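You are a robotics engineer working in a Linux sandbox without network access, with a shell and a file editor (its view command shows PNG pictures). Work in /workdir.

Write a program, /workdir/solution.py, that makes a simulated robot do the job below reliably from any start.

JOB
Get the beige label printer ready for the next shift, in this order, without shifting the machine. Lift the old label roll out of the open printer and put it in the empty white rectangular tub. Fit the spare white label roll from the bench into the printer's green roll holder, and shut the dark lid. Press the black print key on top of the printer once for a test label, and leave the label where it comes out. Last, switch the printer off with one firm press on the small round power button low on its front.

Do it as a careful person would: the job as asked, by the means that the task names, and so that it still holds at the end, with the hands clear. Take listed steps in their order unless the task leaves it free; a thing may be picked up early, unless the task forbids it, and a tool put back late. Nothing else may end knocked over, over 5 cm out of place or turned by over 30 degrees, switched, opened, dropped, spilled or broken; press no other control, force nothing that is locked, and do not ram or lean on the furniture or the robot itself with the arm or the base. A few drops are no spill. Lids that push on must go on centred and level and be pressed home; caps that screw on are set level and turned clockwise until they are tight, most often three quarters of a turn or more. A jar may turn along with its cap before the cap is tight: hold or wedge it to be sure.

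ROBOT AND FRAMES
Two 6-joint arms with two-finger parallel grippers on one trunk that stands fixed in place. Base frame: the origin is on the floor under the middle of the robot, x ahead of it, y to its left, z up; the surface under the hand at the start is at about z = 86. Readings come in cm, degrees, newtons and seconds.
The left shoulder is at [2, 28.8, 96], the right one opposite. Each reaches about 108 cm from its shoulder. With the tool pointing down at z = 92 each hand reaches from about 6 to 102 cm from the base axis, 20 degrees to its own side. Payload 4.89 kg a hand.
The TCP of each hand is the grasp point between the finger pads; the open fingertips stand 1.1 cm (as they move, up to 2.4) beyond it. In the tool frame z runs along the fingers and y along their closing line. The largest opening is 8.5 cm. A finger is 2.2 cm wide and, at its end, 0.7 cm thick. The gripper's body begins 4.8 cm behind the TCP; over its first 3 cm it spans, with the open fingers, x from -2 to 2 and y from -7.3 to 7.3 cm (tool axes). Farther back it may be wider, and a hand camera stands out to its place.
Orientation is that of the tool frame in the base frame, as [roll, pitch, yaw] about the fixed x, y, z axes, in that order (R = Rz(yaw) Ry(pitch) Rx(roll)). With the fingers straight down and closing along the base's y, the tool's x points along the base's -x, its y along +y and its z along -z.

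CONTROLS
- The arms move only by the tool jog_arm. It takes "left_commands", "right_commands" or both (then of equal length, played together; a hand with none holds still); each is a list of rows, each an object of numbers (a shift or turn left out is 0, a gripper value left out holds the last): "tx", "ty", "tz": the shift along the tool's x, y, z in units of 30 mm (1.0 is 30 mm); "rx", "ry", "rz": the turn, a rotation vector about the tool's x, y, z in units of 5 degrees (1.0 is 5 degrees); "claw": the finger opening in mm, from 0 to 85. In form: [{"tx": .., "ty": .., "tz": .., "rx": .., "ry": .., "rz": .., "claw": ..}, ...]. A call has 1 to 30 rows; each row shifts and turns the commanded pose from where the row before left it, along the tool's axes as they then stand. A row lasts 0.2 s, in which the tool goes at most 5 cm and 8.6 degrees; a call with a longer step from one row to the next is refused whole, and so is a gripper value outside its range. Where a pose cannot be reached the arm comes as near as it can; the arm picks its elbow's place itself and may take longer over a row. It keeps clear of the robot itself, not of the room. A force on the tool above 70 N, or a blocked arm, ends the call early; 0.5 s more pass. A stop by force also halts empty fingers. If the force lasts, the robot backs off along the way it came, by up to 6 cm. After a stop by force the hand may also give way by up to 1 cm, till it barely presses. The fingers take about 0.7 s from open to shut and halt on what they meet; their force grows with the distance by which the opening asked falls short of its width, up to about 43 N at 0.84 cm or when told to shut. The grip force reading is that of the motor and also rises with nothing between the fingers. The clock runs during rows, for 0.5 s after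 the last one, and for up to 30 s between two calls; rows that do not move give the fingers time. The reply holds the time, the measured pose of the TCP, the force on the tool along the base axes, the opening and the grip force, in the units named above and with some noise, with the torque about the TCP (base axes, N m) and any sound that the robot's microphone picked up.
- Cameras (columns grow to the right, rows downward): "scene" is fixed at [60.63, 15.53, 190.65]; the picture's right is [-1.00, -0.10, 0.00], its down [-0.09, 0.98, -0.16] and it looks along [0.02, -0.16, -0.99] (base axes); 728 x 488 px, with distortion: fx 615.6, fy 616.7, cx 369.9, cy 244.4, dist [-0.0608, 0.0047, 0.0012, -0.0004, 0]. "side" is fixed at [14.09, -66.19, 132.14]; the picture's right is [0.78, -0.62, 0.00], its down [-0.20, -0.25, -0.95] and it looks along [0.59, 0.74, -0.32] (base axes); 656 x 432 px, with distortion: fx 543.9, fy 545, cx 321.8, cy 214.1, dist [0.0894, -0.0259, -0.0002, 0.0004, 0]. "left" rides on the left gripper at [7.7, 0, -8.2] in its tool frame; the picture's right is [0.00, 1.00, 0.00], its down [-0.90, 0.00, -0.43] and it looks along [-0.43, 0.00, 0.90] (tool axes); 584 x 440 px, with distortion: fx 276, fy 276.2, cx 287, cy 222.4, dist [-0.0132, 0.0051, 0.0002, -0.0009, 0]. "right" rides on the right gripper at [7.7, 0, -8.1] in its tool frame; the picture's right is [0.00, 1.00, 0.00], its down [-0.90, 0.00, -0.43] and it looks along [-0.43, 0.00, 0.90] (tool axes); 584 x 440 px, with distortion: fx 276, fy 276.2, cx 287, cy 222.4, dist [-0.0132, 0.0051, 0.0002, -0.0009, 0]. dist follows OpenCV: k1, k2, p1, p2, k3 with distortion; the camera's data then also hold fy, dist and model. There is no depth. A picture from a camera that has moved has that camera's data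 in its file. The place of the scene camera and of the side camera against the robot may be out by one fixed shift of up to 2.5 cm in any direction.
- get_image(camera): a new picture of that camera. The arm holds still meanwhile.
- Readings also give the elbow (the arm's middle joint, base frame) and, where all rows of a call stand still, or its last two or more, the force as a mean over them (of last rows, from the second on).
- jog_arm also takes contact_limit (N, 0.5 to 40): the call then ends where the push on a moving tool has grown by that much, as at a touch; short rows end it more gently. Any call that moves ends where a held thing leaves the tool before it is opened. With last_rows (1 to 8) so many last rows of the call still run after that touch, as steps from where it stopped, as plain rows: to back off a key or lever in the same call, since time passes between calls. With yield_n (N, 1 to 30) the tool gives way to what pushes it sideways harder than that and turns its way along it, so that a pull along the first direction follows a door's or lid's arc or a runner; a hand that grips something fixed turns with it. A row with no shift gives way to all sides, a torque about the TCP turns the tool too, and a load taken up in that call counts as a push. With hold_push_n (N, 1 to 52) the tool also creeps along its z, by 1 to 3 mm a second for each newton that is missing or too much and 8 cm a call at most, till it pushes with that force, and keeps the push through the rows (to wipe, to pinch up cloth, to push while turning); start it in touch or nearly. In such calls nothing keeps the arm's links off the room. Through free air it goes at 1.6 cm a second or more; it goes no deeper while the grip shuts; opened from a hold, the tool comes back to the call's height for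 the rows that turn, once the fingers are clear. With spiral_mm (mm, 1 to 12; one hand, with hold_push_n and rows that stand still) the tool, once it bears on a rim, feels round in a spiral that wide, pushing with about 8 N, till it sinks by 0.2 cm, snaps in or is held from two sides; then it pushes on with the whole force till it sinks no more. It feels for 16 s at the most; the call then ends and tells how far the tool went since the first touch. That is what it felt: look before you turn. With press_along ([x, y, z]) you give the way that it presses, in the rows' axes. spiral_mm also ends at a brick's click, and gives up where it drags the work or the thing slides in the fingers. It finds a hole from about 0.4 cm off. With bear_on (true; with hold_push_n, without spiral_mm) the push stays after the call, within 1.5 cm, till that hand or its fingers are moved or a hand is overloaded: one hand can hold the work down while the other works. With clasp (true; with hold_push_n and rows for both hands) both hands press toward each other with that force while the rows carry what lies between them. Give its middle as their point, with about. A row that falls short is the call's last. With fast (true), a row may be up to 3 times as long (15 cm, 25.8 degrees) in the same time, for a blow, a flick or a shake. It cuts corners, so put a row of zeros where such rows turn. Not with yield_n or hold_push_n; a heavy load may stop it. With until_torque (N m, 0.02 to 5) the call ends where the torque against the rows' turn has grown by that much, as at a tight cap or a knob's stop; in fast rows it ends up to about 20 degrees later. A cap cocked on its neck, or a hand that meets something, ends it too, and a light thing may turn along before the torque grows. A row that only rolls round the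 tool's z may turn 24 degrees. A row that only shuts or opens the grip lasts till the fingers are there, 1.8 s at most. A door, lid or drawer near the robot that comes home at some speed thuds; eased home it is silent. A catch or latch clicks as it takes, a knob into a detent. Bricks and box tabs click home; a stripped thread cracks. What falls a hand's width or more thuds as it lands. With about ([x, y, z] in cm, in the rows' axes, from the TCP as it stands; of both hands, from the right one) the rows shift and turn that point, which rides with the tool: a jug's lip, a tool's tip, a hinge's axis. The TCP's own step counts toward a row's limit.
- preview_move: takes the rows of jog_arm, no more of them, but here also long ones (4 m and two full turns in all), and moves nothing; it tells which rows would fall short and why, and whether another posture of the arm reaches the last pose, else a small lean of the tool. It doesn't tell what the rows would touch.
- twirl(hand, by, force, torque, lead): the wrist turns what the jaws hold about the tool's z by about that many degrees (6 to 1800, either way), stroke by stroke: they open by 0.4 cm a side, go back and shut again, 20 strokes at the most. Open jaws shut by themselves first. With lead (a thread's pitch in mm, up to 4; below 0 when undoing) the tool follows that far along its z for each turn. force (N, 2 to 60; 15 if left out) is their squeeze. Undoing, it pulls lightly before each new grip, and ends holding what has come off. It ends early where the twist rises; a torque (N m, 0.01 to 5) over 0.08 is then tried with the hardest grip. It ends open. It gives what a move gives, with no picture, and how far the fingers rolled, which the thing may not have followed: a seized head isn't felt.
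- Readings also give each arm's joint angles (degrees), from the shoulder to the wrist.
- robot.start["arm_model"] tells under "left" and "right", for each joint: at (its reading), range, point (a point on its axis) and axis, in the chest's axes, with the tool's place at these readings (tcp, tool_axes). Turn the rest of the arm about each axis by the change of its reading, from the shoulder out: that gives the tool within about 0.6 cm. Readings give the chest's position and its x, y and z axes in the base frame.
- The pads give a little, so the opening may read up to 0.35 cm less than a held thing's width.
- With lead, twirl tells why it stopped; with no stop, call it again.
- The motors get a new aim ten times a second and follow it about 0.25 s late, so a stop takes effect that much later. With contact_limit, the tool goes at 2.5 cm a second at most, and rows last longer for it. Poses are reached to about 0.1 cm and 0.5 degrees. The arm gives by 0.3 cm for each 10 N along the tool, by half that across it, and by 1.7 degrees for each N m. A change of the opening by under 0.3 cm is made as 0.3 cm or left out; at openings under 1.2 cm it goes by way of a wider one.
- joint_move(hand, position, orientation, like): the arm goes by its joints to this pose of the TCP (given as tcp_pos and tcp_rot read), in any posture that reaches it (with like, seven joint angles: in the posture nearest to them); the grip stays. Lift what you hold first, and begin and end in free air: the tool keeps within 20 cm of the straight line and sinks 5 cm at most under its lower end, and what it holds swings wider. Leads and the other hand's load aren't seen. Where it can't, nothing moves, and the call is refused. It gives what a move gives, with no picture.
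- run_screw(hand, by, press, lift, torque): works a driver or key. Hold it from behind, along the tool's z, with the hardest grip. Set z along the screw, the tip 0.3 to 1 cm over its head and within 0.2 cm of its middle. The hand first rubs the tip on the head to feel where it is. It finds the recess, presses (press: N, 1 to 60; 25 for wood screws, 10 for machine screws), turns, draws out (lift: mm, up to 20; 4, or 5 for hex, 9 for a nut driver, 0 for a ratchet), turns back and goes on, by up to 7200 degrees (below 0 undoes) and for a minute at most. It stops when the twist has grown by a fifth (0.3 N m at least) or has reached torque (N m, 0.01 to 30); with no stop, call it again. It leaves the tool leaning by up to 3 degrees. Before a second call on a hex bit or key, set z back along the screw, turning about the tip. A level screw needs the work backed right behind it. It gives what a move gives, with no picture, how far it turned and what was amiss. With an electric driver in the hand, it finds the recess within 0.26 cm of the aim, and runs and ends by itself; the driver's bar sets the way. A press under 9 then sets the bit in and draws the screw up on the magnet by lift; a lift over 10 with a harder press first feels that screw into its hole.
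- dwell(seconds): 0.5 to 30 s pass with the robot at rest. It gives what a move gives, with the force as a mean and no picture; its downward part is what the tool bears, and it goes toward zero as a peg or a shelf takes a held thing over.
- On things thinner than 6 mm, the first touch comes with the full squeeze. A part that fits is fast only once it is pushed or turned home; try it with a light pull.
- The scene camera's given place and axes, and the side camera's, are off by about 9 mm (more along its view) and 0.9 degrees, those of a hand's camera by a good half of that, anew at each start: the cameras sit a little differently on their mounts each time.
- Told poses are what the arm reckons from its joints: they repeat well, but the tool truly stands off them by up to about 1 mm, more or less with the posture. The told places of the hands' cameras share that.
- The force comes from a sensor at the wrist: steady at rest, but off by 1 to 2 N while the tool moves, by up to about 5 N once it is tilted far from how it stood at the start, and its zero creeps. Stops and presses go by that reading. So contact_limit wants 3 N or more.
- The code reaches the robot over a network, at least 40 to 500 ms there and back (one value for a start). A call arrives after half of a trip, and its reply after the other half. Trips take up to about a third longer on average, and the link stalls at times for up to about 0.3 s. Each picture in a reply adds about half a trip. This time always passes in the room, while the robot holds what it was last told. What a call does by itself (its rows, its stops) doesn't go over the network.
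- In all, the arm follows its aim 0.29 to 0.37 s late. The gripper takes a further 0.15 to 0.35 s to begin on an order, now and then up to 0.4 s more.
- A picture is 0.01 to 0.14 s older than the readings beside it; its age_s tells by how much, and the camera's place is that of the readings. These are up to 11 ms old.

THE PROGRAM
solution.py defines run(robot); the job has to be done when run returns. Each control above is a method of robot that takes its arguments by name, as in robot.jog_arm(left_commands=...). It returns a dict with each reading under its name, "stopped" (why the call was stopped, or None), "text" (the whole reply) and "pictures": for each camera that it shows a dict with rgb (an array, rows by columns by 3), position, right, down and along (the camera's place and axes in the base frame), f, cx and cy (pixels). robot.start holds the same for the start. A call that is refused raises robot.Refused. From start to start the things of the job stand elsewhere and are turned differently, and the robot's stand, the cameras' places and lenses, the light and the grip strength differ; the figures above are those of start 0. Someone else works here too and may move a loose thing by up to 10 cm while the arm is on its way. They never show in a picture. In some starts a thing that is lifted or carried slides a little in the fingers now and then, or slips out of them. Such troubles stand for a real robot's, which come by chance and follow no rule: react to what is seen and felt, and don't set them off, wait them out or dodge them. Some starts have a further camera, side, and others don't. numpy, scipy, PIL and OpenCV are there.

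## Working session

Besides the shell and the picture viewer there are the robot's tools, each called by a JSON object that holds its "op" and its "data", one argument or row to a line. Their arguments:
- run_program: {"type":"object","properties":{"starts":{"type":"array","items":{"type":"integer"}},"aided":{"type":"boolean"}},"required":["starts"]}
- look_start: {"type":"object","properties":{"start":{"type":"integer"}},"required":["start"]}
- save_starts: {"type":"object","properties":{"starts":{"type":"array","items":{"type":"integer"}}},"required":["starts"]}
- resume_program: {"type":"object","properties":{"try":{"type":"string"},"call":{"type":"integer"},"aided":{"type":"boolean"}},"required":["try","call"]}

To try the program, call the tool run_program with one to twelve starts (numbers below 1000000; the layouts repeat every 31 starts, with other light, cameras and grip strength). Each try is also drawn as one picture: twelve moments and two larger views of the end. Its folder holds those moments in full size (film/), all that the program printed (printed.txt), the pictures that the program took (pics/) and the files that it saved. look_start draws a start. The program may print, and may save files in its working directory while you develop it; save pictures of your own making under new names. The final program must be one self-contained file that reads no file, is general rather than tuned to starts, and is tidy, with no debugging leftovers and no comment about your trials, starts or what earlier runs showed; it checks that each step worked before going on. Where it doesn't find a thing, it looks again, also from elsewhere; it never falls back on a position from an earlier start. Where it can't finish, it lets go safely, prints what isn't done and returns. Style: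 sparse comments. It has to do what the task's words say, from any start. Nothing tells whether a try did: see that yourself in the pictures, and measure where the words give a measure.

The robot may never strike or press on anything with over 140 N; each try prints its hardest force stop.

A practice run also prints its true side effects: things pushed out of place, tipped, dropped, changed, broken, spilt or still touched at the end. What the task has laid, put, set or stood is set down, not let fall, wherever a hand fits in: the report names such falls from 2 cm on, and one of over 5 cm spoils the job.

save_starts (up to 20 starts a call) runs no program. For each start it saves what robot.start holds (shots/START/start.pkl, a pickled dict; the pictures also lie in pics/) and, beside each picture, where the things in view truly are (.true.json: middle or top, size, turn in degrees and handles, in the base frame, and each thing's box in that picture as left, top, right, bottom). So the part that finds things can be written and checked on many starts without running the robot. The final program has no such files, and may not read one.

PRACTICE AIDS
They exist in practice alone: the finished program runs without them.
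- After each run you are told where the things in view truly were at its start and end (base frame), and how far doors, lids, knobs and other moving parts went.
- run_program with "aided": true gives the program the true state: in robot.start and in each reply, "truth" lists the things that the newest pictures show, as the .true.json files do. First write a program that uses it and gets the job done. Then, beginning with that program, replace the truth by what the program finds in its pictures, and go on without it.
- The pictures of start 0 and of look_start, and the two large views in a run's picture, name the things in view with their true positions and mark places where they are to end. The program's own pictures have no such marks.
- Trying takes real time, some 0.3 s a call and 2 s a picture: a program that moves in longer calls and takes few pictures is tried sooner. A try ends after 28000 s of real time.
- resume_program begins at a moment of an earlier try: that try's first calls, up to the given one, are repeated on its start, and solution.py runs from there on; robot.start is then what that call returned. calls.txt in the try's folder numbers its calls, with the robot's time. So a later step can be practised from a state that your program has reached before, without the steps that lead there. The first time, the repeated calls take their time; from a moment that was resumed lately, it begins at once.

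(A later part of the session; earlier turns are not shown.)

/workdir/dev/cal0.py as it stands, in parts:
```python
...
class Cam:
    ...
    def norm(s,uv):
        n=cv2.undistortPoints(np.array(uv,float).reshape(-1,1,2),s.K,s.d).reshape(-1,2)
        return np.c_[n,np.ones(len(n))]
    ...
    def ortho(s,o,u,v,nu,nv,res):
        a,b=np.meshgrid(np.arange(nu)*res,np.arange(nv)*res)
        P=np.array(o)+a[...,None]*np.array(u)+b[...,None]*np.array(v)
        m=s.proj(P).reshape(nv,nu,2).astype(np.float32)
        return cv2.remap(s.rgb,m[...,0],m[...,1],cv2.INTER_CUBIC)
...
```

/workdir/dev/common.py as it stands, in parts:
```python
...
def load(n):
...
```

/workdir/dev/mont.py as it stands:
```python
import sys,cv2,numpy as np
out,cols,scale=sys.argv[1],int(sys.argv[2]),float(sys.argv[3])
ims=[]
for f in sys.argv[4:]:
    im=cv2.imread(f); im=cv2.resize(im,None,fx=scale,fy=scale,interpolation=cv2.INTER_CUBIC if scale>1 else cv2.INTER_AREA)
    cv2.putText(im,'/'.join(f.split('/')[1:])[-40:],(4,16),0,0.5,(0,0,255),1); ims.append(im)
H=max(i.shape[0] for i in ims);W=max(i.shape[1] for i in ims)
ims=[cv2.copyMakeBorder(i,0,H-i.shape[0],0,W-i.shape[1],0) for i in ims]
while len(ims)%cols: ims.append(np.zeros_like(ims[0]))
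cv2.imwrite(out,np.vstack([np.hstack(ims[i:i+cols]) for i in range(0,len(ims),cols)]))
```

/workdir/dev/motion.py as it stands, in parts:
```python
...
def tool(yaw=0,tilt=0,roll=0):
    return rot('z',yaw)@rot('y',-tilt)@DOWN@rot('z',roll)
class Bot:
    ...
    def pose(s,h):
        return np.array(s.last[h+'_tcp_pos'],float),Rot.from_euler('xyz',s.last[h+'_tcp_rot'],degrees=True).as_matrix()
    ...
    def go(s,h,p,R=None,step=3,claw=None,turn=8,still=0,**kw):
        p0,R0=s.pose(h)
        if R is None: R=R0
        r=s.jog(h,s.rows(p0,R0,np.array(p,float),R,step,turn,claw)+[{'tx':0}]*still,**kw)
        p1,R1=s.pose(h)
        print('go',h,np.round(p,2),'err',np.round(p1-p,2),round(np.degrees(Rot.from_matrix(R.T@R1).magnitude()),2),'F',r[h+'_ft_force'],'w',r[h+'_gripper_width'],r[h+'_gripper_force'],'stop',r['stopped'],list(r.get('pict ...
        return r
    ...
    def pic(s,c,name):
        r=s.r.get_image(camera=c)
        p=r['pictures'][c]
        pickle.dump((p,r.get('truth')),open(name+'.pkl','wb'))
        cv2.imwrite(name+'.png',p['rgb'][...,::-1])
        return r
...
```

View /workdir/view/m.jpg

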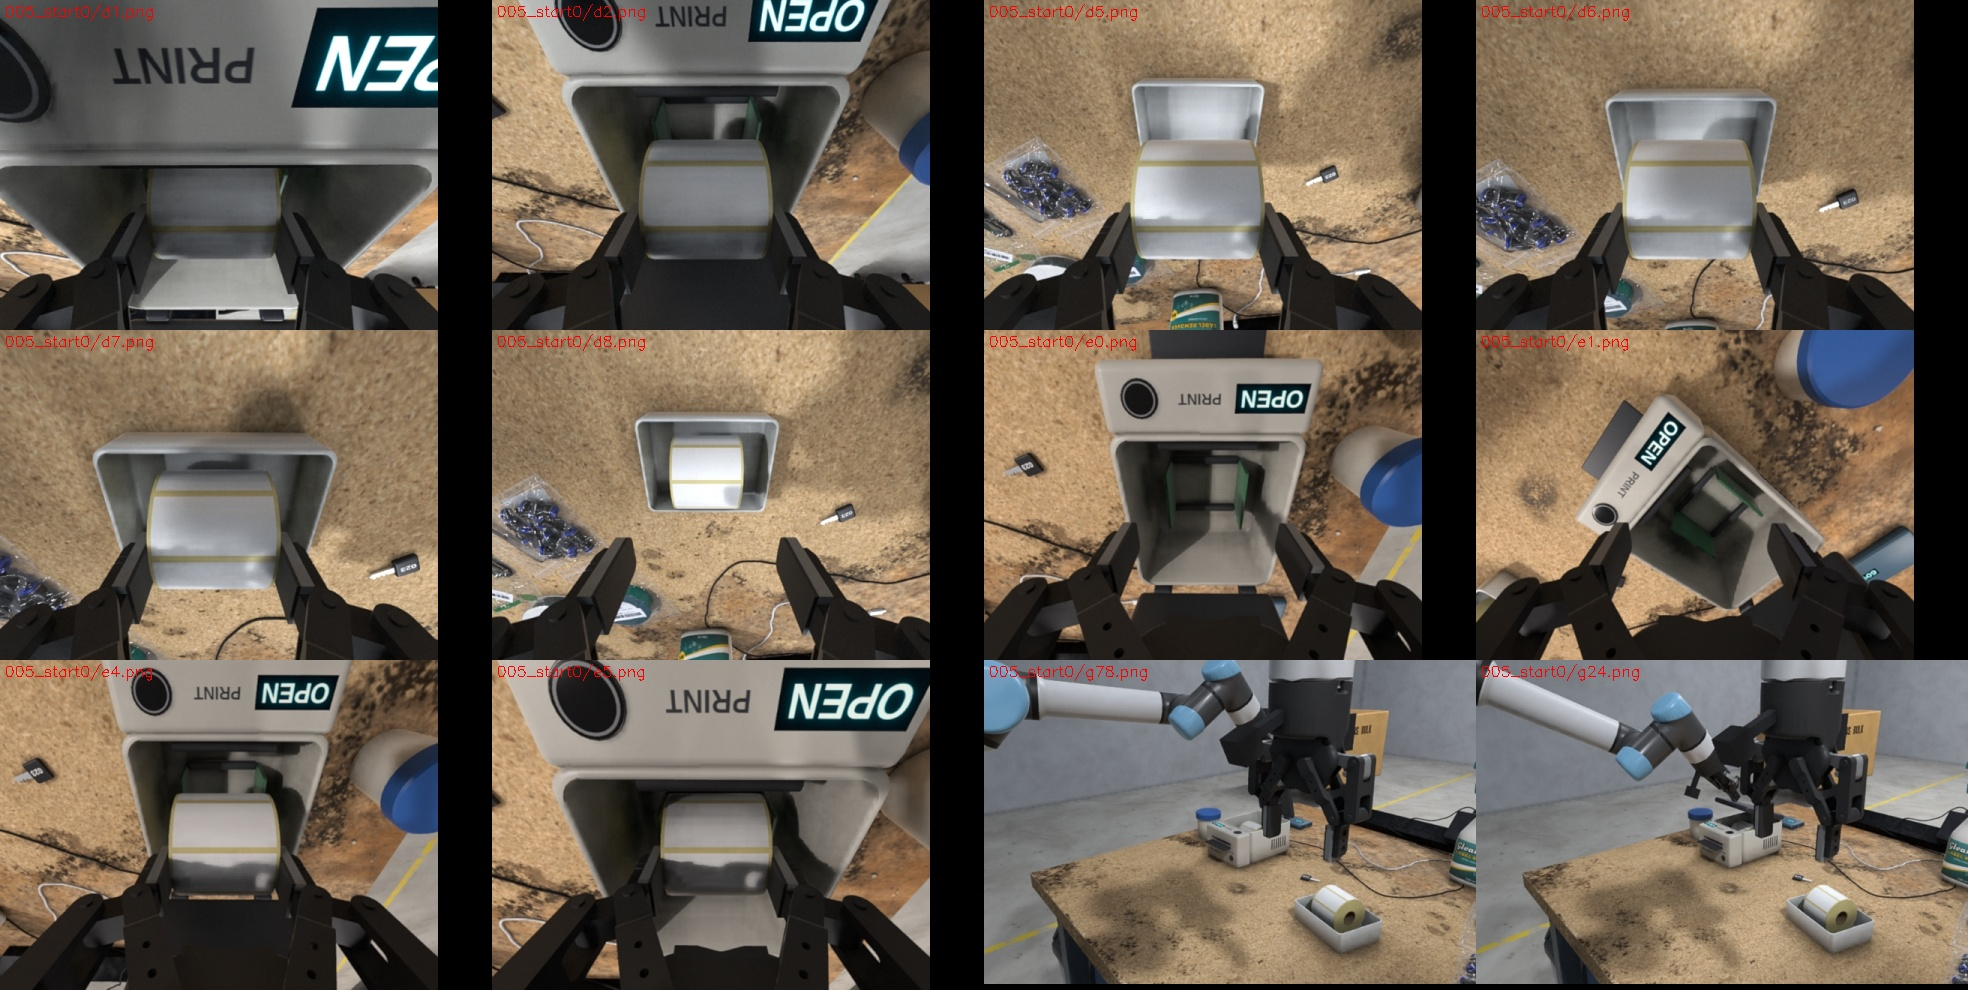

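```bash
cd /workdir; cp dev/motion.py solution.py; cat >> solution.py <<'E'
def show(r):
    print('    ',[(t['name'][-9:],t.get('centre',t.get('top')),t.get('yaw'),t.get('now')) for t in r['truth'] if t['name'] in('label printer','printer lid','print key','printer power key') or 'label' in t['name'] and 'roll' not in t['name']])
def extra(b):
    print('      ',[l for l in b.last['text'].split('\n') if not l.startswith(('left','right','chest','t:'))],[k for k in b.last if not k.startswith(('left','right','chest'))], [l for l in b.last['text'].split('\n') if 'mean' in l])
def run(robot):
    b=Bot(robot); h='left'
    b.last=robot.dwell(seconds=.5)
    b.go('right',[50,-25,112],tool(55,30))
    p,R=b.pose(h)
    b.go(h,[78.6,10,101],tool(0,10),still=2); show(b.pic(h,'a0'))
    for z in (99.5,99,98.8,98.6,98.4,98.2,98.0):
        r=b.go(h,[79.2,10,z],tool(0,10),step=.3,still=3); extra(b); show(b.pic('right',f'a{z}'))
        if r['left_ft_force'][2]>12: break
    b.go(h,[78,10,104],tool(0,0),still=2); show(b.pic(h,'b0'))
    b.go(h,[75.5,6,98.5],tool(0,0),still=3); show(b.pic(h,'b1'))
    for z in (97.6,97.4,97.2,97.0,96.8,96.6):
        r=b.go(h,[75.5,6,z],tool(0,0),step=.2,still=3); extra(b); show(b.pic('right',f'b{z}'))
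        if r['left_ft_force'][2]>8: break
    b.go(h,[75.5,6,104],tool(0,0),still=3); show(b.pic(h,'b2')); extra(b)
    b.last=robot.dwell(seconds=3); extra(b); show(b.pic(h,'b3')); b.pic('right','b4')
    b.go(h,[63,6,98],tool(0,30),still=3); show(b.pic(h,'b5'))
E
```

```text
(no output)
```

{"op": "resume_program", "data": {
  "try": "005_start0",
  "call": 68,
  "aided": true
}}

```text
start 0: the program ran to its end; ended at 148 s after 35 calls; force stops 0; side effects: none; picture: runs/006_start0/film.png
truly, at the start (base frame, cm): label roll middle [84.7, 10.0, 90.4], turned -90.0 degrees; sorting tub top [71.6, -26.7, 86.2], turned -12.0 degrees; label roll middle [67.3, 26.0, 89.5], turned -90.0 degrees; printer lid middle [91.7, 10.0, 102.6], turned to 78.0 degrees (shut 0.0, open 105.0); print key middle [75.5, 6.0, 94.7], slid to -0.0 (shut 0.0, open 0.2); printer power key middle [73.5, 6.0, 88.5], slid to -0.0 (shut 0.0, open 0.2); label printer middle [82.2, 10.0, 90.7], turned -90.0 degrees
truly, at the end (base frame, cm): label roll middle [71.8, -26.8, 89.9], turned -102.0 degrees; sorting tub top [71.6, -26.7, 86.2], turned -12.0 degrees; label roll middle [84.7, 10.0, 90.4], turned -90.0 degrees; printer lid middle [85.1, 10.0, 95.6], turned to -0.0 degrees (shut 0.0, open 105.0); print key middle [75.5, 6.0, 94.7], slid to -0.0 (shut 0.0, open 0.2); printer power key middle [73.5, 6.0, 88.5], slid to -0.0 (shut 0.0, open 0.2); label printer middle [82.2, 10.0, 90.7], turned -90.0 degrees; lock box key middle [83.4, -11.1, 86.3], turned -70.0 degrees; jar lid middle [82.0, 27.0, 93.1], turned -90.0 degrees; small parts jar middle [82.0, 27.0, 89.7], turned -90.0 degrees; sorting tub middle [71.6, -26.7, 88.0], turned -12.0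 degrees; top left drawer middle [60.3, 0.0, 60.7], slid to 0.0 (shut 0.0, open 42.0); bag of air fittings middle [76.9, -50.0, 87.5], turned -75.0 degrees
truly, parts that move: printer lid turns from 0 (shut) to 105 (open) degrees: 78 at the start, -0 to 78 on the way, -0 at the end; print key slides from 0 (shut) to 2 (open) mm: -0 at the start, -0 to 1 on the way, -0 at the end; printer power key slides from 0 (shut) to 2 (open) mm: -0 at the start, -0 to -0 on the way, -0 at the end; power strip switch turns from -12 (shut) to 12 (open) degrees: 12 at the start, 12 to 12 on the way, 12 at the end; top left drawer slides from 0 (shut) to 420 (open) mm: 0 at the start, 0 to 0 on the way, 0 at the end; spray bottle trigger turns from 0 (shut) to 20 (open) degrees: -0 at the start, -0 to -0 on the way, -0 at the end
0, 94.7], None, -0.0), ('power key', [73.5, 6.0, 88.5], None, -0.0), ('l printer', [82.2, 10.0, 90.7], -90.0, None)]
go left [75.5  6.  97.2] err [ 0.   -0.04  0.05] 0.17 F [0.1, -0.6, -0.6] w 0.0 33.0 stop None [] 134.0
       ['heard: click'] ['stopped', 'text', 't', 'heard', 'truth', 'pictures'] ['left_mean force: [-0.01, -0.11, -0.46]', 'right_mean force: [0.08, 0.06, -0.98]']
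     [('inter lid', [85.1, 10.0, 95.6], None, -0.0), ('print key', [75.5, 6.0, 94.7], None, 0.03), ('power key', [73.5, 6.0, 88.5], None, -0.0), ('l printer', [82.2, 10.0, 90.7], -90.0, None)]
go left [75.5  6.  97. ] err [ 0.01 -0.01  0.19] 0.51 F [-0.3, -0.7, 2.7] w 0.0 33.5 stop None [] 136.2
       [] ['stopped', 'text', 't', 'truth', 'pictures'] ['left_mean force: [0.0, -1.48, 2.74]', 'right_mean force: [0.07, 0.05, -0.98]']
     [('inter lid', [85.1, 10.0, 95.6], None, -0.0), ('print key', [75.5, 6.0, 94.6], None, 0.1), ('power key', [73.5, 6.0, 88.5], None, -0.0), ('l printer', [82.2, 10.0, 90.7], -90.0, None)]
go left [75.5  6.  96.8] err [0.02 0.   0.39] 0.42 F [-1.3, 0.6, 11.4] w 0.0 32.9 stop None [] 138.4
       [] ['stopped', 'text', 't', 'truth', 'pictures'] ['left_mean force: [-1.3, 0.33, 10.98]', 'right_mean force: [0.06, 0.02, -0.97]']
     [('inter lid', [85.1, 10.0, 95.6], None, -0.0), ('print key', [75.5, 6.0, 94.6], None, 0.1), ('power key', [73.5, 6.0, 88.5], None, -0.0), ('l printer', [82.2, 10.0, 90.7], -90.0, None)]
go left [ 75.5   6.  104. ] err [-0.03  0.   -0.61] 0.28 F [-0.1, 0.1, -2.2] w 0.0 34.9 stop None [] 140.8
     [('inter lid', [85.1, 10.0, 95.6], None, -0.0), ('print key', [75.5, 6.0, 94.7], None, -0.0), ('power key', [73.5, 6.0, 88.5], None, -0.0), ('l printer', [82.2, 10.0, 90.7], -90.0, None)]
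       [] ['stopped', 'text', 't', 'truth', 'pictures'] ['left_mean force: [-0.38, 0.31, -1.33]', 'right_mean force: [0.04, 0.13, -0.72]']
       [] ['stopped', 'text', 't', 'truth', 'pictures'] ['left_mean force: [-0.1, 0.15, -2.0]', 'right_mean force: [0.01, 0.12, -0.72]']
     [('inter lid', [85.1, 10.0, 95.6], None, -0.0), ('print key', [75.5, 6.0, 94.7], None, -0.0), ('power key', [73.5, 6.0, 88.5], None, -0.0), ('l printer', [82.2, 10.0, 90.7], -90.0, None)]
go left [63  6 98] err [-0.02  0.01  0.04] 0.2 F [1.5, -0.9, -1.6] w 0.0 34.9 stop None [] 147.9
     [('inter lid', [85.1, 10.0, 95.6], None, -0.0), ('print key', [75.5, 6.0, 94.7], None, -0.0), ('power key', [73.5, 6.0, 88.5], None, -0.0), ('l printer', [82.2, 10.0, 90.7], -90.0, None)]
```

```bash
cd /workdir; grep -vE "^     \[\(" runs/006_start0/printed.txt | sed -e "s/\['stopped[^]]*\]//" -e "s/, 'right_mean.*//" | cut -c1-130 | head -22; grep -o "inter lid[^)]*" runs/006_start0/printed.txt | head -8;  python3 dev/mont.py view/m.jpg 3 1 runs/006_start0/{a0,b0,b2,b3,b4,b5}.png
```

```text
go right [ 50 -25 112] err [-0.04  0.06  0.  ] 0.14 F [0.3, -0.1, -0.8] w 7.68 0.1 stop None [] 109.5
go left [ 78.6  10.  101. ] err [-0.04  0.01  0.02] 0.45 F [0.9, -0.1, -1.1] w 0.0 35.3 stop None [] 111.5
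go left [79.2 10.  99.5] err [-0.02  0.04 -0.01] 0.31 F [0.0, -0.7, -1.0] w 0.0 34.3 stop None [] 114.5
       []  ['left_mean force: [-0.12, -0.46, -0.84]'
go left [79.2 10.  99. ] err [ 0.09 -0.05  0.03] 0.31 F [0.9, 0.3, -1.4] w 0.0 34.4 stop None [] 116.7
       []  ['left_mean force: [0.94, 0.09, -1.25]'
go left [79.2 10.  98.8] err [-0.04 -0.02  0.03] 0.56 F [0.2, 1.8, 0.8] w 0.0 33.1 stop None [] 118.6
       []  ['left_mean force: [-0.1, 0.94, 0.03]'
go left [79.2 10.  98.6] err [-0.03 -0.02  0.22] 0.35 F [0.9, 0.6, 4.9] w 0.0 32.8 stop None [] 120.6
       []  ['left_mean force: [0.78, 0.38, 4.87]'
go left [79.2 10.  98.4] err [-0.03 -0.04  0.41] 0.26 F [-2.4, 0.7, 12.3] w 0.0 33.0 stop None [] 122.8
       []  ['left_mean force: [-2.3, 0.95, 12.2]'
go left [ 78  10 104] err [ 0.02  0.13 -0.74] 0.35 F [-0.2, -0.5, -1.4] w 0.0 34.9 stop None [] 124.7
go left [75.5  6.  98.5] err [ 0.02 -0.05  0.02] 0.37 F [-0.1, 0.1, -1.3] w 0.0 34.5 stop None [] 127.1
go left [75.5  6.  97.6] err [0.03 0.03 0.01] 0.37 F [-0.6, 0.0, -1.6] w 0.0 34.9 stop None [] 129.9
       []  ['left_mean force: [-0.39, 0.02, -1.3]'
go left [75.5  6.  97.4] err [ 0.01  0.03 -0.02] 0.14 F [-0.2, 0.1, -1.3] w 0.0 34.3 stop None [] 132.1
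       []  ['left_mean force: [-0.13, 0.43, -1.08]'
go left [75.5  6.  97.2] err [ 0.   -0.04  0.05] 0.17 F [0.1, -0.6, -0.6] w 0.0 33.0 stop None [] 134.0
       ['heard: click']  ['left_mean force: [-0.01, -0.11, -0.46]'
go left [75.5  6.  97. ] err [ 0.01 -0.01  0.19] 0.51 F [-0.3, -0.7, 2.7] w 0.0 33.5 stop None [] 136.2
       []  ['left_mean force: [0.0, -1.48, 2.74]'
inter lid', [85.2, 10.0, 96.7], None, 8.2
inter lid', [85.1, 10.0, 96.0], None, 2.6
inter lid', [85.1, 10.0, 95.7], None, 0.7
inter lid', [85.1, 10.0, 95.6], None, -0.0
inter lid', [85.1, 10.0, 95.6], None, -0.0
inter lid', [85.1, 10.0, 95.6], None, -0.0
inter lid', [85.1, 10.0, 95.6], None, -0.0
inter lid', [85.1, 10.0, 95.6], None, -0.0
```

View /workdir/view/m.jpg

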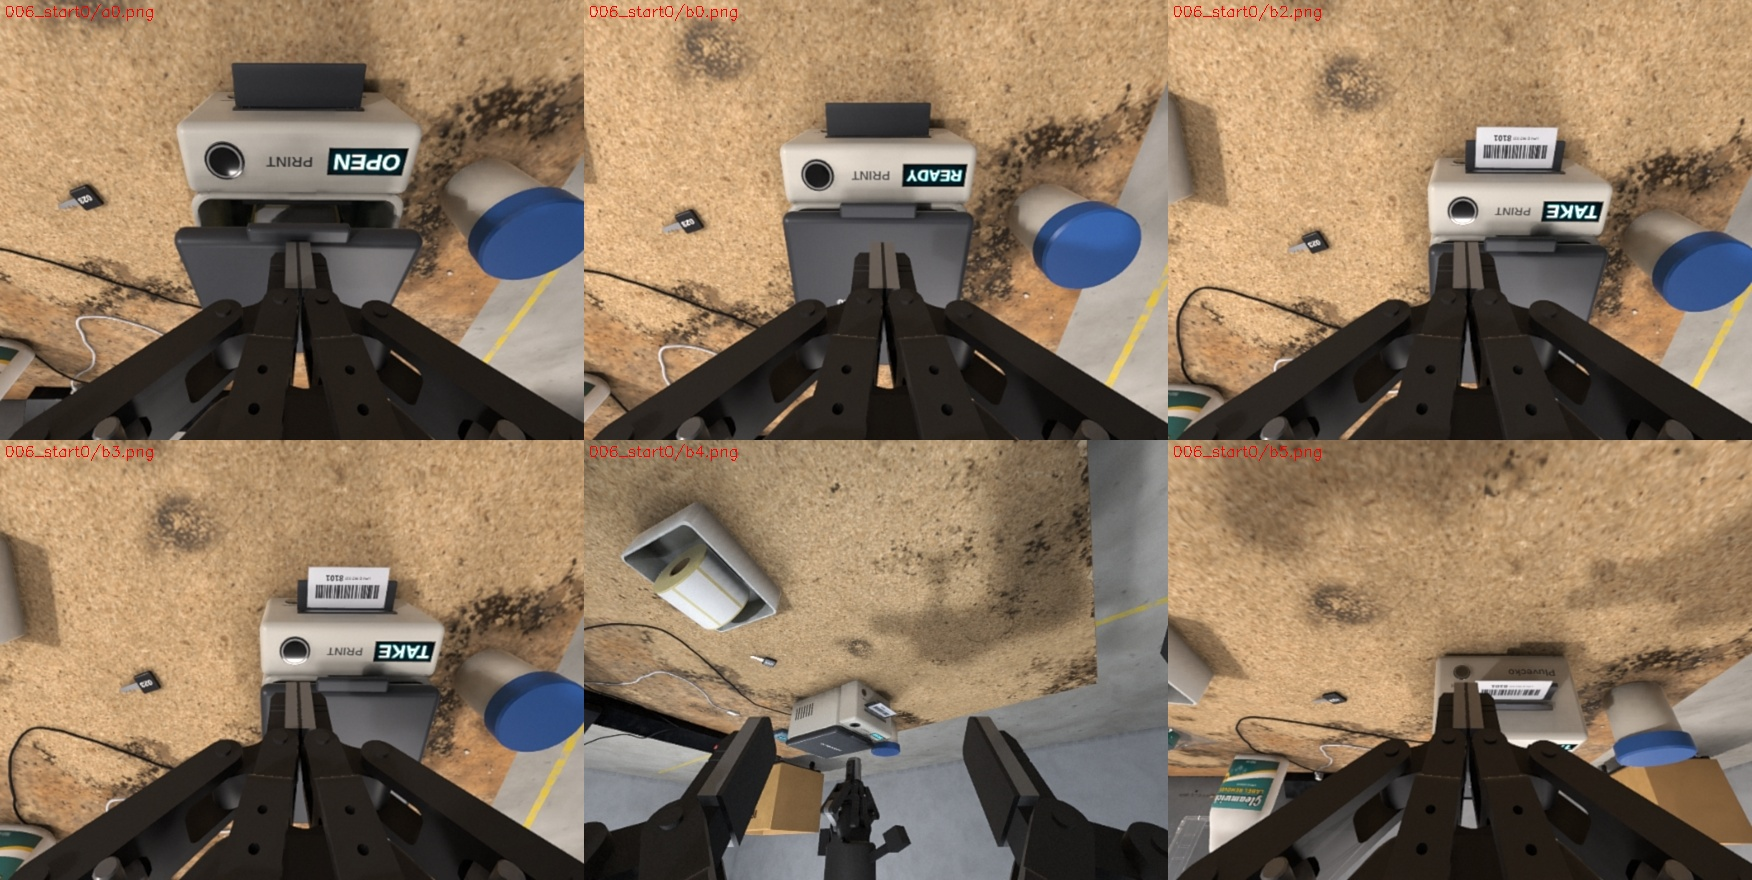

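```bash
cd /workdir; cat > dev/t4.py <<'E'
from cal0 import *
L=lambda f:pickle.load(open(f'runs/{f}.pkl','rb'))[0]
x=np.load('dev/fix0.npy'); x[2]+=0.12
ims=[]
for f in ('003_start0/a5','003_start0/a4','006_start0/b5'):
    c=Cam(L(f),x)
    im=c.ortho([73.6,17,96],[0,-1,0],[0,0,-1],560,440,1/40)[...,::-1].copy()
    im=(255*(im/255.)**0.6).astype(np.uint8)
    for a in range(0,15): cv2.line(im,(0,a*40),(10 if (a-1)%5 else 25,a*40),(0,0,255),1); cv2.line(im,(a*40,0),(a*40,10 if (a-2)%5 else 25),(0,0,255),1)
    cv2.drawMarker(im,(440,300),(0,0,255),0,10)
    ims.append(im)
cv2.imwrite('view/z.jpg',np.hstack(ims))
E
python3 dev/t4.py
```

```text
(no output)
```

View /workdir/view/z.jpg

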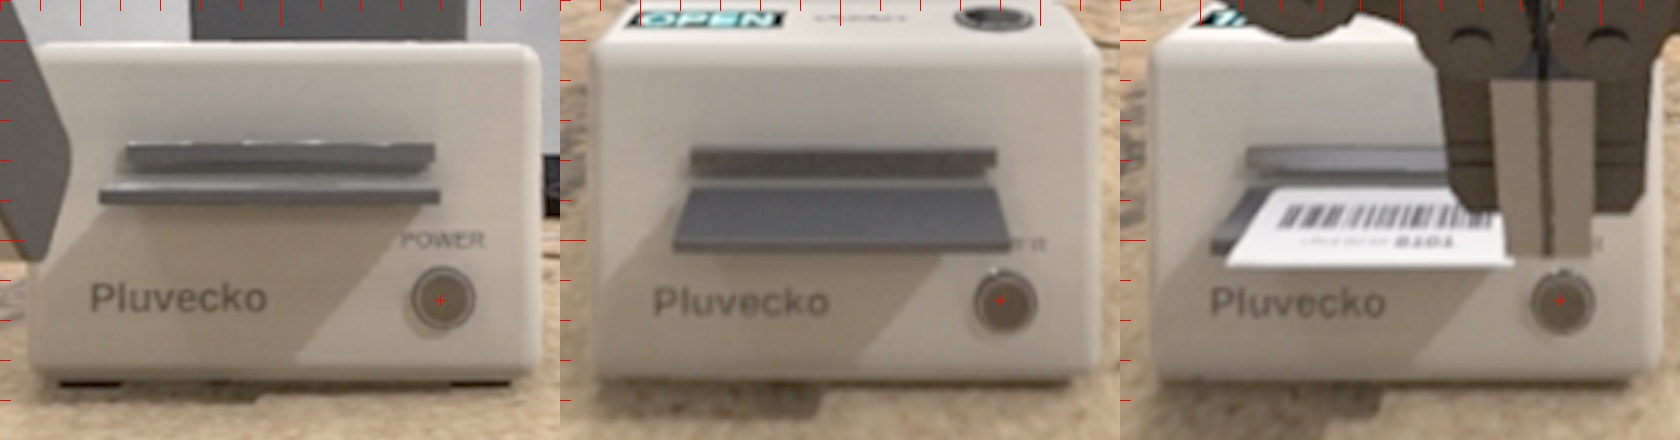

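```bash
cd /workdir; cat > dev/t5.py <<'E'
from motion import *
import itertools
pts=[]
for s in np.arange(0,16,0.3):
    hx=1.1 if s<3.8 else 2.0
    hy=0.7 if s<.6 else 1.45 if s<3.8 else np.interp(s,[3.8,4.7,7.2,9,10.2],[2,2.9,5,6.3,6.3])
    if s<10.2:
        for a in np.linspace(-1,1,7): pts+=[(a*hx,hy,-s),(a*hx,-hy,-s),(hx,a*hy,-s),(-hx,a*hy,-s)]
    else: pts+=[(3.8*np.cos(a),3.8*np.sin(a),-s) for a in np.arange(0,6.28,.4)]
pts+=[(7.7+a,b,-10.6+c) for a in(-2,2) for b in(-2.5,2.5) for c in(-2,1)]
pts=np.array(pts)
def dist(P,lo,hi): return np.linalg.norm(np.maximum(0,np.maximum(np.array(lo)-P,P-np.array(hi))),axis=1).min()
out=[]
for tilt,yaw,roll in itertools.product(range(35,75,5),range(0,65,5),range(-180,180,10)):
    R=tool(yaw,tilt,roll); P=pts@R.T
    tip=P[pts[:,2]==0]; c=tip[tip[:,0].argmax()]
    P=P-c+[73.6,6,88.5]
    far=np.linalg.norm(P-[73.6,6,88.5],axis=1)>.75
    face=dist(P[far],(73.6,3.6,86),(93,16.4,96.2))
    sh=min(dist(P,(71.2,6.25,91),(74,14,91.3)),dist(P,(69.7,7.1,91.3),(74,13,92.1)))
    tb=P[:,2].min()-86
    d=np.linalg.norm(P[:,:2]-[73.6,6],axis=1); low=P[d>7,2].min()
    if face>.18: out.append((min(sh,tb),face,sh,tb,low,tilt,yaw,roll))
out.sort(reverse=True)
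for o in [o for o in out if o[4]>92.5][:14]: print(np.round(o,2))
E
python3 dev/t5.py
```

```text
(no output)
```

```bash
cd /workdir; cat >> dev/t5.py <<'E'
print(len(out))
for lo in (88,89,90,91,92):
    print(lo)
    for o in [o for o in out if o[4]>lo][:5]: print(np.round(o,2))
E
sed -i 's/face>.18/face>.1/' dev/t5.py; python3 dev/t5.py
```

```text
1118
88
[ 0.9   0.11  0.9   0.97 88.4  50.   60.   80.  ]
[   0.9     0.11    0.9     0.97   88.4    50.     60.   -100.  ]
[ 0.76  0.17  0.78  0.76 88.13 50.   45.   70.  ]
[   0.76    0.17    0.78    0.76   88.13   50.     45.   -110.  ]
[ 0.76  0.12  0.92  0.76 88.13 50.   50.   70.  ]
89
[ 0.65  0.12  0.65  1.17 89.35 40.   55.   70.  ]
[   0.65    0.12    0.65    1.17   89.35   40.     55.   -110.  ]
[ 0.58  0.11  0.58  1.01 89.22 40.   45.   60.  ]
[ 5.800e-01  1.100e-01  5.800e-01  1.010e+00  8.922e+01  4.000e+01
  4.500e+01 -1.200e+02]
[ 0.37  0.16  0.37  1.01 89.22 40.   40.   60.  ]
90
[  0.     0.2    0.     0.95  90.21  40.     5.   170.  ]
[   0.      0.2     0.      1.11   90.77   40.     20.   -170.  ]
[   0.      0.18    0.      1.04   90.43   35.      5.   -160.  ]
[   0.      0.18    0.      1.09   90.64   40.     15.   -180.  ]
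[  0.     0.17   0.     1.12  90.76  35.     5.   170.  ]
91
[   0.      0.17    0.      1.26   91.56   35.     20.   -170.  ]
[ 0.000e+00  1.600e-01  0.000e+00  1.240e+00  9.115e+01  3.500e+01
  1.000e+01 -1.800e+02]
[ 0.000e+00  1.400e-01  0.000e+00  1.240e+00  9.115e+01  3.500e+01
  1.500e+01 -1.800e+02]
[ 0.00e+00  1.30e-01  0.00e+00  1.31e+00  9.11e+01  3.50e+01  2.50e+01
 -1.60e+02]
[ 0.00e+00  1.30e-01  0.00e+00  1.31e+00  9.11e+01  3.50e+01  3.00e+01
 -1.60e+02]
92
```

```bash
cd /workdir; cat >> dev/t5.py <<'E'
print('tilt yaw -> best')
np.set_printoptions(suppress=True)
for tilt in (45,50,55,60,65,70):
  for yaw in (0,10,20,30,40,50):
    o=[o for o in out if o[5]==tilt and o[6]==yaw and abs(o[7])>=90 and o[1]>.13]
    if o and o[0][0]>.4: print(np.round(o[0],2))
E
python3 dev/t5.py | sed -n '/tilt yaw/,$p'
```

```text
tilt yaw -> best
[   0.59    0.14    0.59    0.83   88.6    45.     40.   -120.  ]
[   0.71    0.15    0.71    0.96   88.74   45.     50.   -110.  ]
[   0.55    0.17    0.55    0.76   88.13   50.     40.   -110.  ]
[   0.42    0.17    0.5     0.42   87.32   55.     30.   -120.  ]
[   0.57    0.18    0.85    0.57   87.37   55.     40.   -110.  ]
[   0.8     0.14    0.87    0.8    87.57   55.     50.   -100.  ]
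[   0.56    0.2     0.69    0.56   86.56   60.     40.   -100.  ]
[   0.56    0.17    1.07    0.56   86.56   60.     50.   -100.  ]
[   0.41    0.23    0.41    0.69   87.1    65.     30.   -150.  ]
[   0.43    0.16    0.52    0.43   87.33   70.     10.   -180.  ]
[   0.43    0.27    0.63    0.43   87.33   70.     20.   -180.  ]
[   0.52    0.21    0.55    0.52   86.76   70.     30.   -160.  ]
```

```bash
cd /workdir; cp dev/motion.py solution.py; cat >> solution.py <<'E'
def show(r):
    print('    ',[(t['name'][-9:],t.get('centre',t.get('top')),t.get('yaw'),t.get('now')) for t in r['truth'] if t['name'] in('label printer','printer power key') or 'label' in t['name'] and 'roll' not in t['name']])
def corner(R,d):
    c=np.array([(a,b,2.4) for a in(-1.1,1.1) for b in(-.7,.7)])@R.T
    return c[(c@d).argmax()]
def run(robot):
    b=Bot(robot); h='left'
    b.last=robot.dwell(seconds=.5)
    R=tool(45,50,70); print(R.round(2))
    key=np.array([73.4,6,88.5]); d=np.array([1.,0,0])
    p=key-corner(R,d); print(p)
    b.go('right',[80,-17,95],tool(110,40))
    b.go(h,p+[-8,-4,12],R); print(b.last['left_joint angles'],b.last["left joints allow a turn about the tool's z of"])
    b.go(h,p+[-5,-3,3],R,contact_limit=5); b.pic(h,'a0')
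    b.go(h,p+[-1,0,0],R,contact_limit=5,still=3); show(b.pic(h,'a1')); b.pic('right','a2')
    for x in (-.3,0,.15,.3,.45,.6,.75):
        r=b.go(h,p+[x,0,0],R,step=.2,still=3); print(r.get('heard'),r['left_mean force']); show(b.pic('right',f'b{x}'))
        if r['left_ft_force'][0]<-11: break
    b.go(h,p+[-1.5,0,0],R,still=2)
    b.go(h,p+[-5,-3,3],R)
    b.go(h,p+[-8,-4,12],R)
    b.go(h,[75,10,106],tool()); show(b.pic(h,'c'))
E
python3 -c "
import sys; sys.path.insert(0,'dev')
from motion import *
print(tool(45,50,70).round(2), tool(45,50,70)@[7.7,0,-10.6])"
```

```text
[[-0.82  0.19  0.54]
 [ 0.51  0.67  0.54]
 [-0.26  0.72 -0.64]] [-12.05512471  -1.82239414   4.79612841]
```

{"op": "resume_program", "data": {
  "try": "006_start0",
  "call": 103,
  "aided": true
}}

```text
start 0: the program ran to its end; ended at 187 s after 27 calls; force stops 0; side effects: none; picture: runs/007_start0/film.png
truly, at the start (base frame, cm): label roll middle [84.7, 10.0, 90.4], turned -90.0 degrees; sorting tub top [71.6, -26.7, 86.2], turned -12.0 degrees; label roll middle [67.3, 26.0, 89.5], turned -90.0 degrees; printer lid middle [91.7, 10.0, 102.6], turned to 78.0 degrees (shut 0.0, open 105.0); print key middle [75.5, 6.0, 94.7], slid to -0.0 (shut 0.0, open 0.2); printer power key middle [73.5, 6.0, 88.5], slid to -0.0 (shut 0.0, open 0.2); label printer middle [82.2, 10.0, 90.7], turned -90.0 degrees
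truly, at the end (base frame, cm): label roll middle [71.8, -26.8, 89.9], turned -102.0 degrees; sorting tub top [71.6, -26.7, 86.2], turned -12.0 degrees; label roll middle [85.0, 10.1, 90.4], turned -89.0 degrees; printer lid middle [85.4, 10.1, 95.6], turned to -0.0 degrees (shut 0.0, open 105.0); print key middle [75.9, 5.9, 94.7], slid to -0.0 (shut 0.0, open 0.2); printer power key middle [74.0, 5.8, 88.5], slid to -0.0 (shut 0.0, open 0.2); label printer middle [82.5, 10.0, 90.7], turned -89.0 degrees; lock box key middle [83.4, -11.1, 86.3], turned -70.0 degrees; sorting tub middle [71.6, -26.7, 88.0], turned -12.0 degrees; jar lid middle [82.0, 27.0, 93.1], turned -90.0 degrees; small parts jar middle [82.0, 27.0, 89.7], turned -90.0 degrees; white charging cord middle [109.0, -17.3, 86.3]; black printer cord middle [110.7, -17.2, 87.8]; white charging plug middle [108.5, -1.2, 86.3], turned 0.0 degrees; bagged ribbon roll middle [93.9, -46.6, 87.1], turned -75.0 degrees; bag of air fittings middle [76.9, -50.0, 87.5], turned -75.0 degrees
truly, parts that move: printer lid turns from 0 (shut) to 105 (open) degrees: 78 at the start, -0 to 78 on the way, -0 at the end; print key slides from 0 (shut) to 2 (open) mm: -0 at the start, -0 to 1 on the way, -0 at the end; printer power key slides from 0 (shut) to 2 (open) mm: -0 at the start, -0 to 1.2 on the way, -0 at the end; top left drawer slides from 0 (shut) to 420 (open) mm: 0 at the start, 0 to 0 on the way, 0 at the end
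.9] [180.0, -160.0]
go left [66.07  1.79 92.25] err [ 0.    0.15 -0.  ] 0.4 F [0.4, -0.6, -3.1] w 0.0 35.1 stop None [] 159.6
go left [70.07  4.79 89.25] err [-0.06 -0.03 -0.03] 0.17 F [-0.3, -0.8, -3.8] w 0.0 34.3 stop None [] 163.6
     [('power key', [73.5, 6.0, 88.5], None, -0.0), ('l printer', [82.2, 10.0, 90.7], -90.0, None)]
go left [70.77  4.79 89.25] err [ 0.06  0.02 -0.03] 0.17 F [0.8, -0.8, -3.9] w 0.0 34.6 stop None [] 166.5
None [0.78, -0.73, -3.74]
     [('power key', [73.5, 6.0, 88.5], None, -0.0), ('l printer', [82.2, 10.0, 90.7], -90.0, None)]
go left [71.07  4.79 89.25] err [-0.02 -0.07  0.06] 0.17 F [0.2, -0.5, -3.4] w 0.0 34.7 stop None [] 168.7
None [0.3, -0.49, -3.58]
     [('power key', [73.5, 6.0, 88.5], None, -0.0), ('l printer', [82.2, 10.0, 90.7], -90.0, None)]
go left [71.22  4.79 89.25] err [-0.01 -0.   -0.03] 0.32 F [-0.5, -1.1, -4.1] w 0.0 34.2 stop None [] 170.7
click [-0.79, -1.26, -3.77]
     [('power key', [73.6, 6.0, 88.5], None, 0.07), ('l printer', [82.2, 10.0, 90.7], -90.0, None)]
go left [71.37  4.79 89.25] err [-0.12 -0.   -0.02] 0.19 F [-5.5, -0.6, -3.7] w 0.0 34.9 stop None [] 172.6
None [-5.29, -0.59, -3.55]
     [('power key', [73.6, 6.0, 88.5], None, 0.1), ('l printer', [82.2, 10.0, 90.7], -90.0, None)]
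go left [71.52  4.79 89.25] err [-0.14 -0.01  0.03] 0.19 F [-9.1, -0.8, -2.2] w 0.0 34.4 stop None [] 174.8
None [-9.12, -1.03, -2.49]
     [('power key', [73.8, 5.9, 88.5], None, 0.11), ('l printer', [82.3, 10.0, 90.7], -90.0, None)]
go left [71.67  4.79 89.25] err [-0.02 -0.04  0.13] 0.38 F [-9.9, -2.2, -0.2] w 0.0 34.2 stop None [] 176.9
None [-9.94, -2.02, -0.16]
     [('power key', [74.0, 5.8, 88.5], None, 0.11), ('l printer', [82.5, 10.0, 90.7], -89.0, None)]
go left [71.82  4.79 89.25] err [-0.13 -0.06  0.11] 0.37 F [-13.1, -1.0, 2.1] w 0.0 34.9 stop None [] 179.1
None [-13.29, -0.77, 2.15]
     [('power key', [74.1, 5.8, 88.5], None, 0.12), ('l printer', [82.5, 10.0, 90.7], -89.0, None)]
go left [69.57  4.79 89.25] err [ 0.43  0.16 -0.27] 0.35 F [0.4, -0.3, -4.3] w 0.0 34.4 stop None [] 180.8
go left [66.07  1.79 92.25] err [-0.02 -0.05 -0.03] 0.26 F [1.1, -0.2, -2.5] w 0.0 34.6 stop None [] 182.3
go left [ 63.07   0.79 101.25] err [-0.02  0.07 -0.  ] 0.21 F [0.2, -1.0, -4.0] w 0.0 34.9 stop None [] 183.9
go left [ 75  10 106] err [ 0.08 -0.16  0.01] 0.25 F [-0.3, -0.2, -0.3] w 0.0 34.3 stop None [] 186.1
     [('power key', [74.0, 5.8, 88.5], None, -0.0), ('l printer', [82.5, 10.0, 90.7], -89.0, None)]
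```

```bash
cd /workdir; head -8 runs/007_start0/printed.txt | cut -c1-200;  python3 dev/mont.py view/m.jpg 2 1.3 runs/007_start0/{a1,a2,b0.3,c}.png
```

```text
[[-0.82  0.19  0.54]
 [ 0.51  0.67  0.54]
 [-0.26  0.72 -0.64]]
[71.06838516  4.79162115 89.25059495]
go right [ 80 -17  95] err [ 0.01 -0.08 -0.04] 0.27 F [1.1, -1.1, -0.7] w 7.68 0.0 stop None [] 152.9
go left [ 63.07   0.79 101.25] err [-0.01 -0.09  0.04] 0.21 F [0.4, 0.9, -4.1] w 0.0 34.5 stop None [] 154.9
[40.0, 32.5, 0.0, 81.7, 120.6, 139.7, 11.9] [180.0, -160.0]
go left [66.07  1.79 92.25] err [ 0.    0.15 -0.  ] 0.4 F [0.4, -0.6, -3.1] w 0.0 35.1 stop None [] 159.6
```

View /workdir/view/m.jpg

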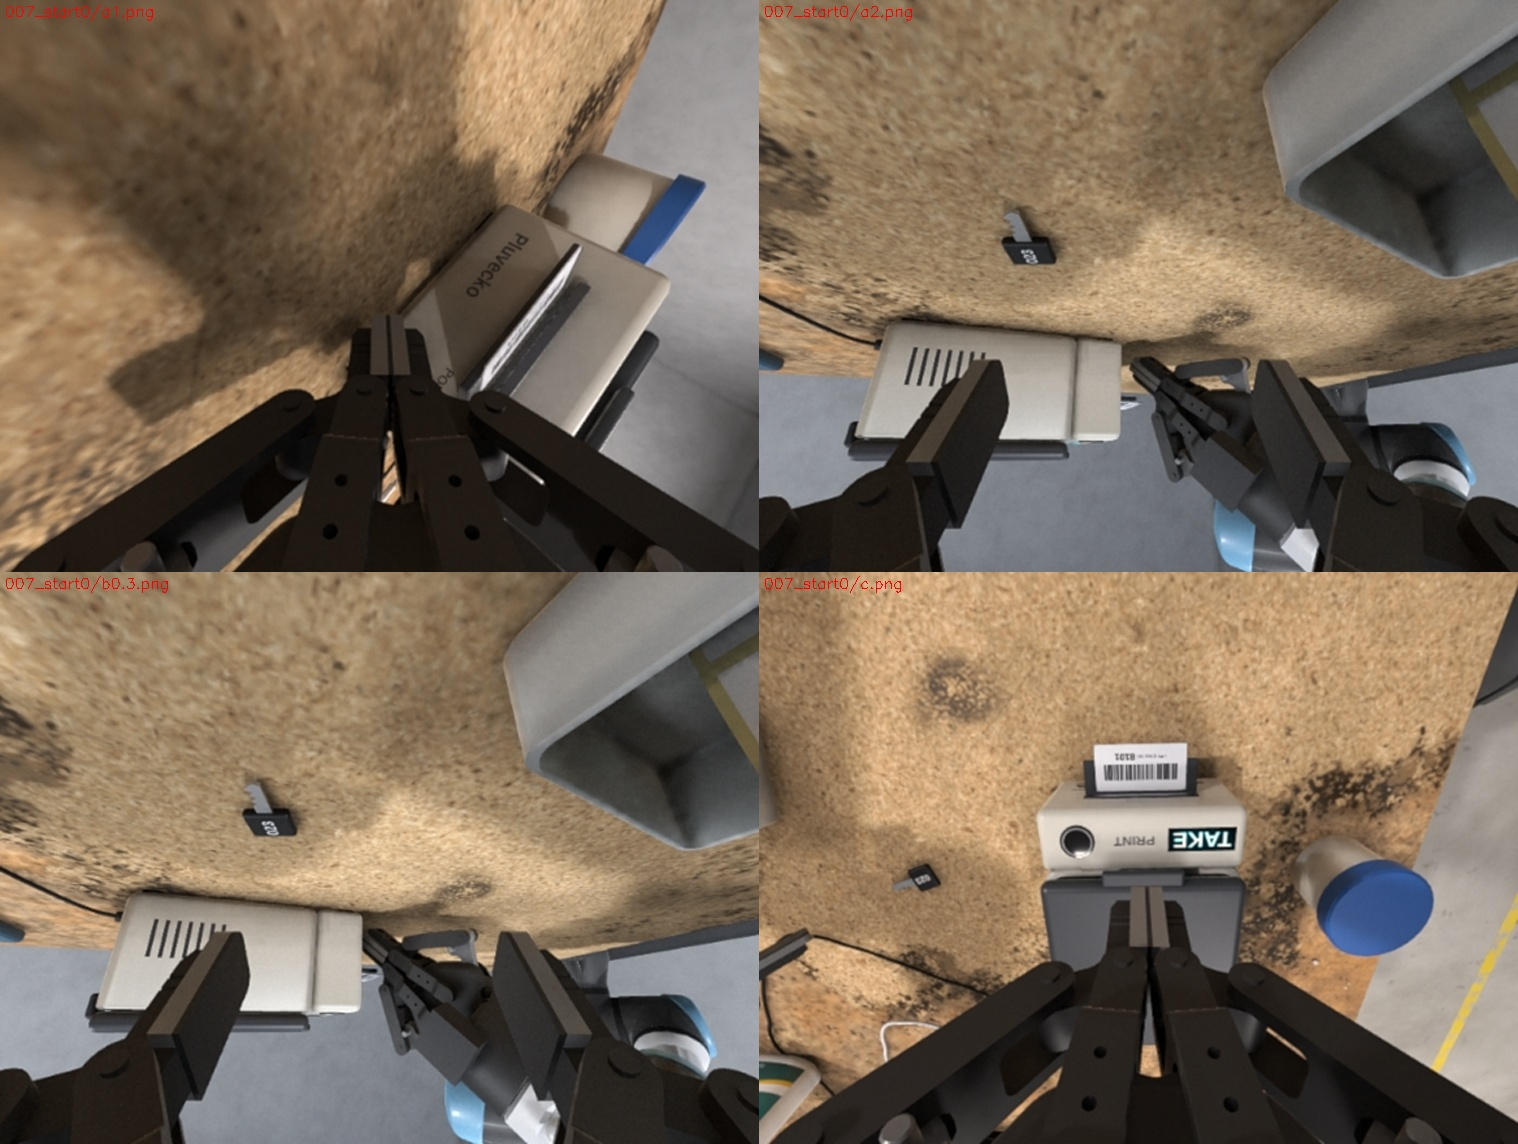

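```bash
cd /workdir; ls runs/007_start0/film; tail -30 runs/007_start0/calls.txt | tr '\n' ';'; python3 -c "
import cv2;print(cv2.imread('runs/007_start0/film.png').shape)"
```

```text
00_105s.png
01_112s.png
02_119s.png
03_125s.png
04_132s.png
05_141s.png
06_141s.png
07_149s.png
08_160s.png
09_169s.png
10_179s.png
11_187s.png
101 145.4 s get_image;102 147.9 s jog_arm;103 148.2 s get_image;104 149.5 s dwell;105 152.9 s jog_arm;106 154.9 s jog_arm;107 159.6 s jog_arm;108 159.8 s get_image;109 163.6 s jog_arm;110 163.8 s get_image;111 164.2 s get_image;112 166.5 s jog_arm;113 166.7 s get_image;114 168.7 s jog_arm;115 168.9 s get_image;116 170.7 s jog_arm;117 170.9 s get_image;118 172.6 s jog_arm;119 172.8 s get_image;120 174.8 s jog_arm;121 175.0 s get_image;122 176.9 s jog_arm;123 177.2 s get_image;124 179.1 s jog_arm;125 179.3 s get_image;126 180.8 s jog_arm;127 182.3 s jog_arm;128 183.9 s jog_arm;129 186.1 s jog_arm;130 186.3 s get_image;(1000, 1280, 3)
```

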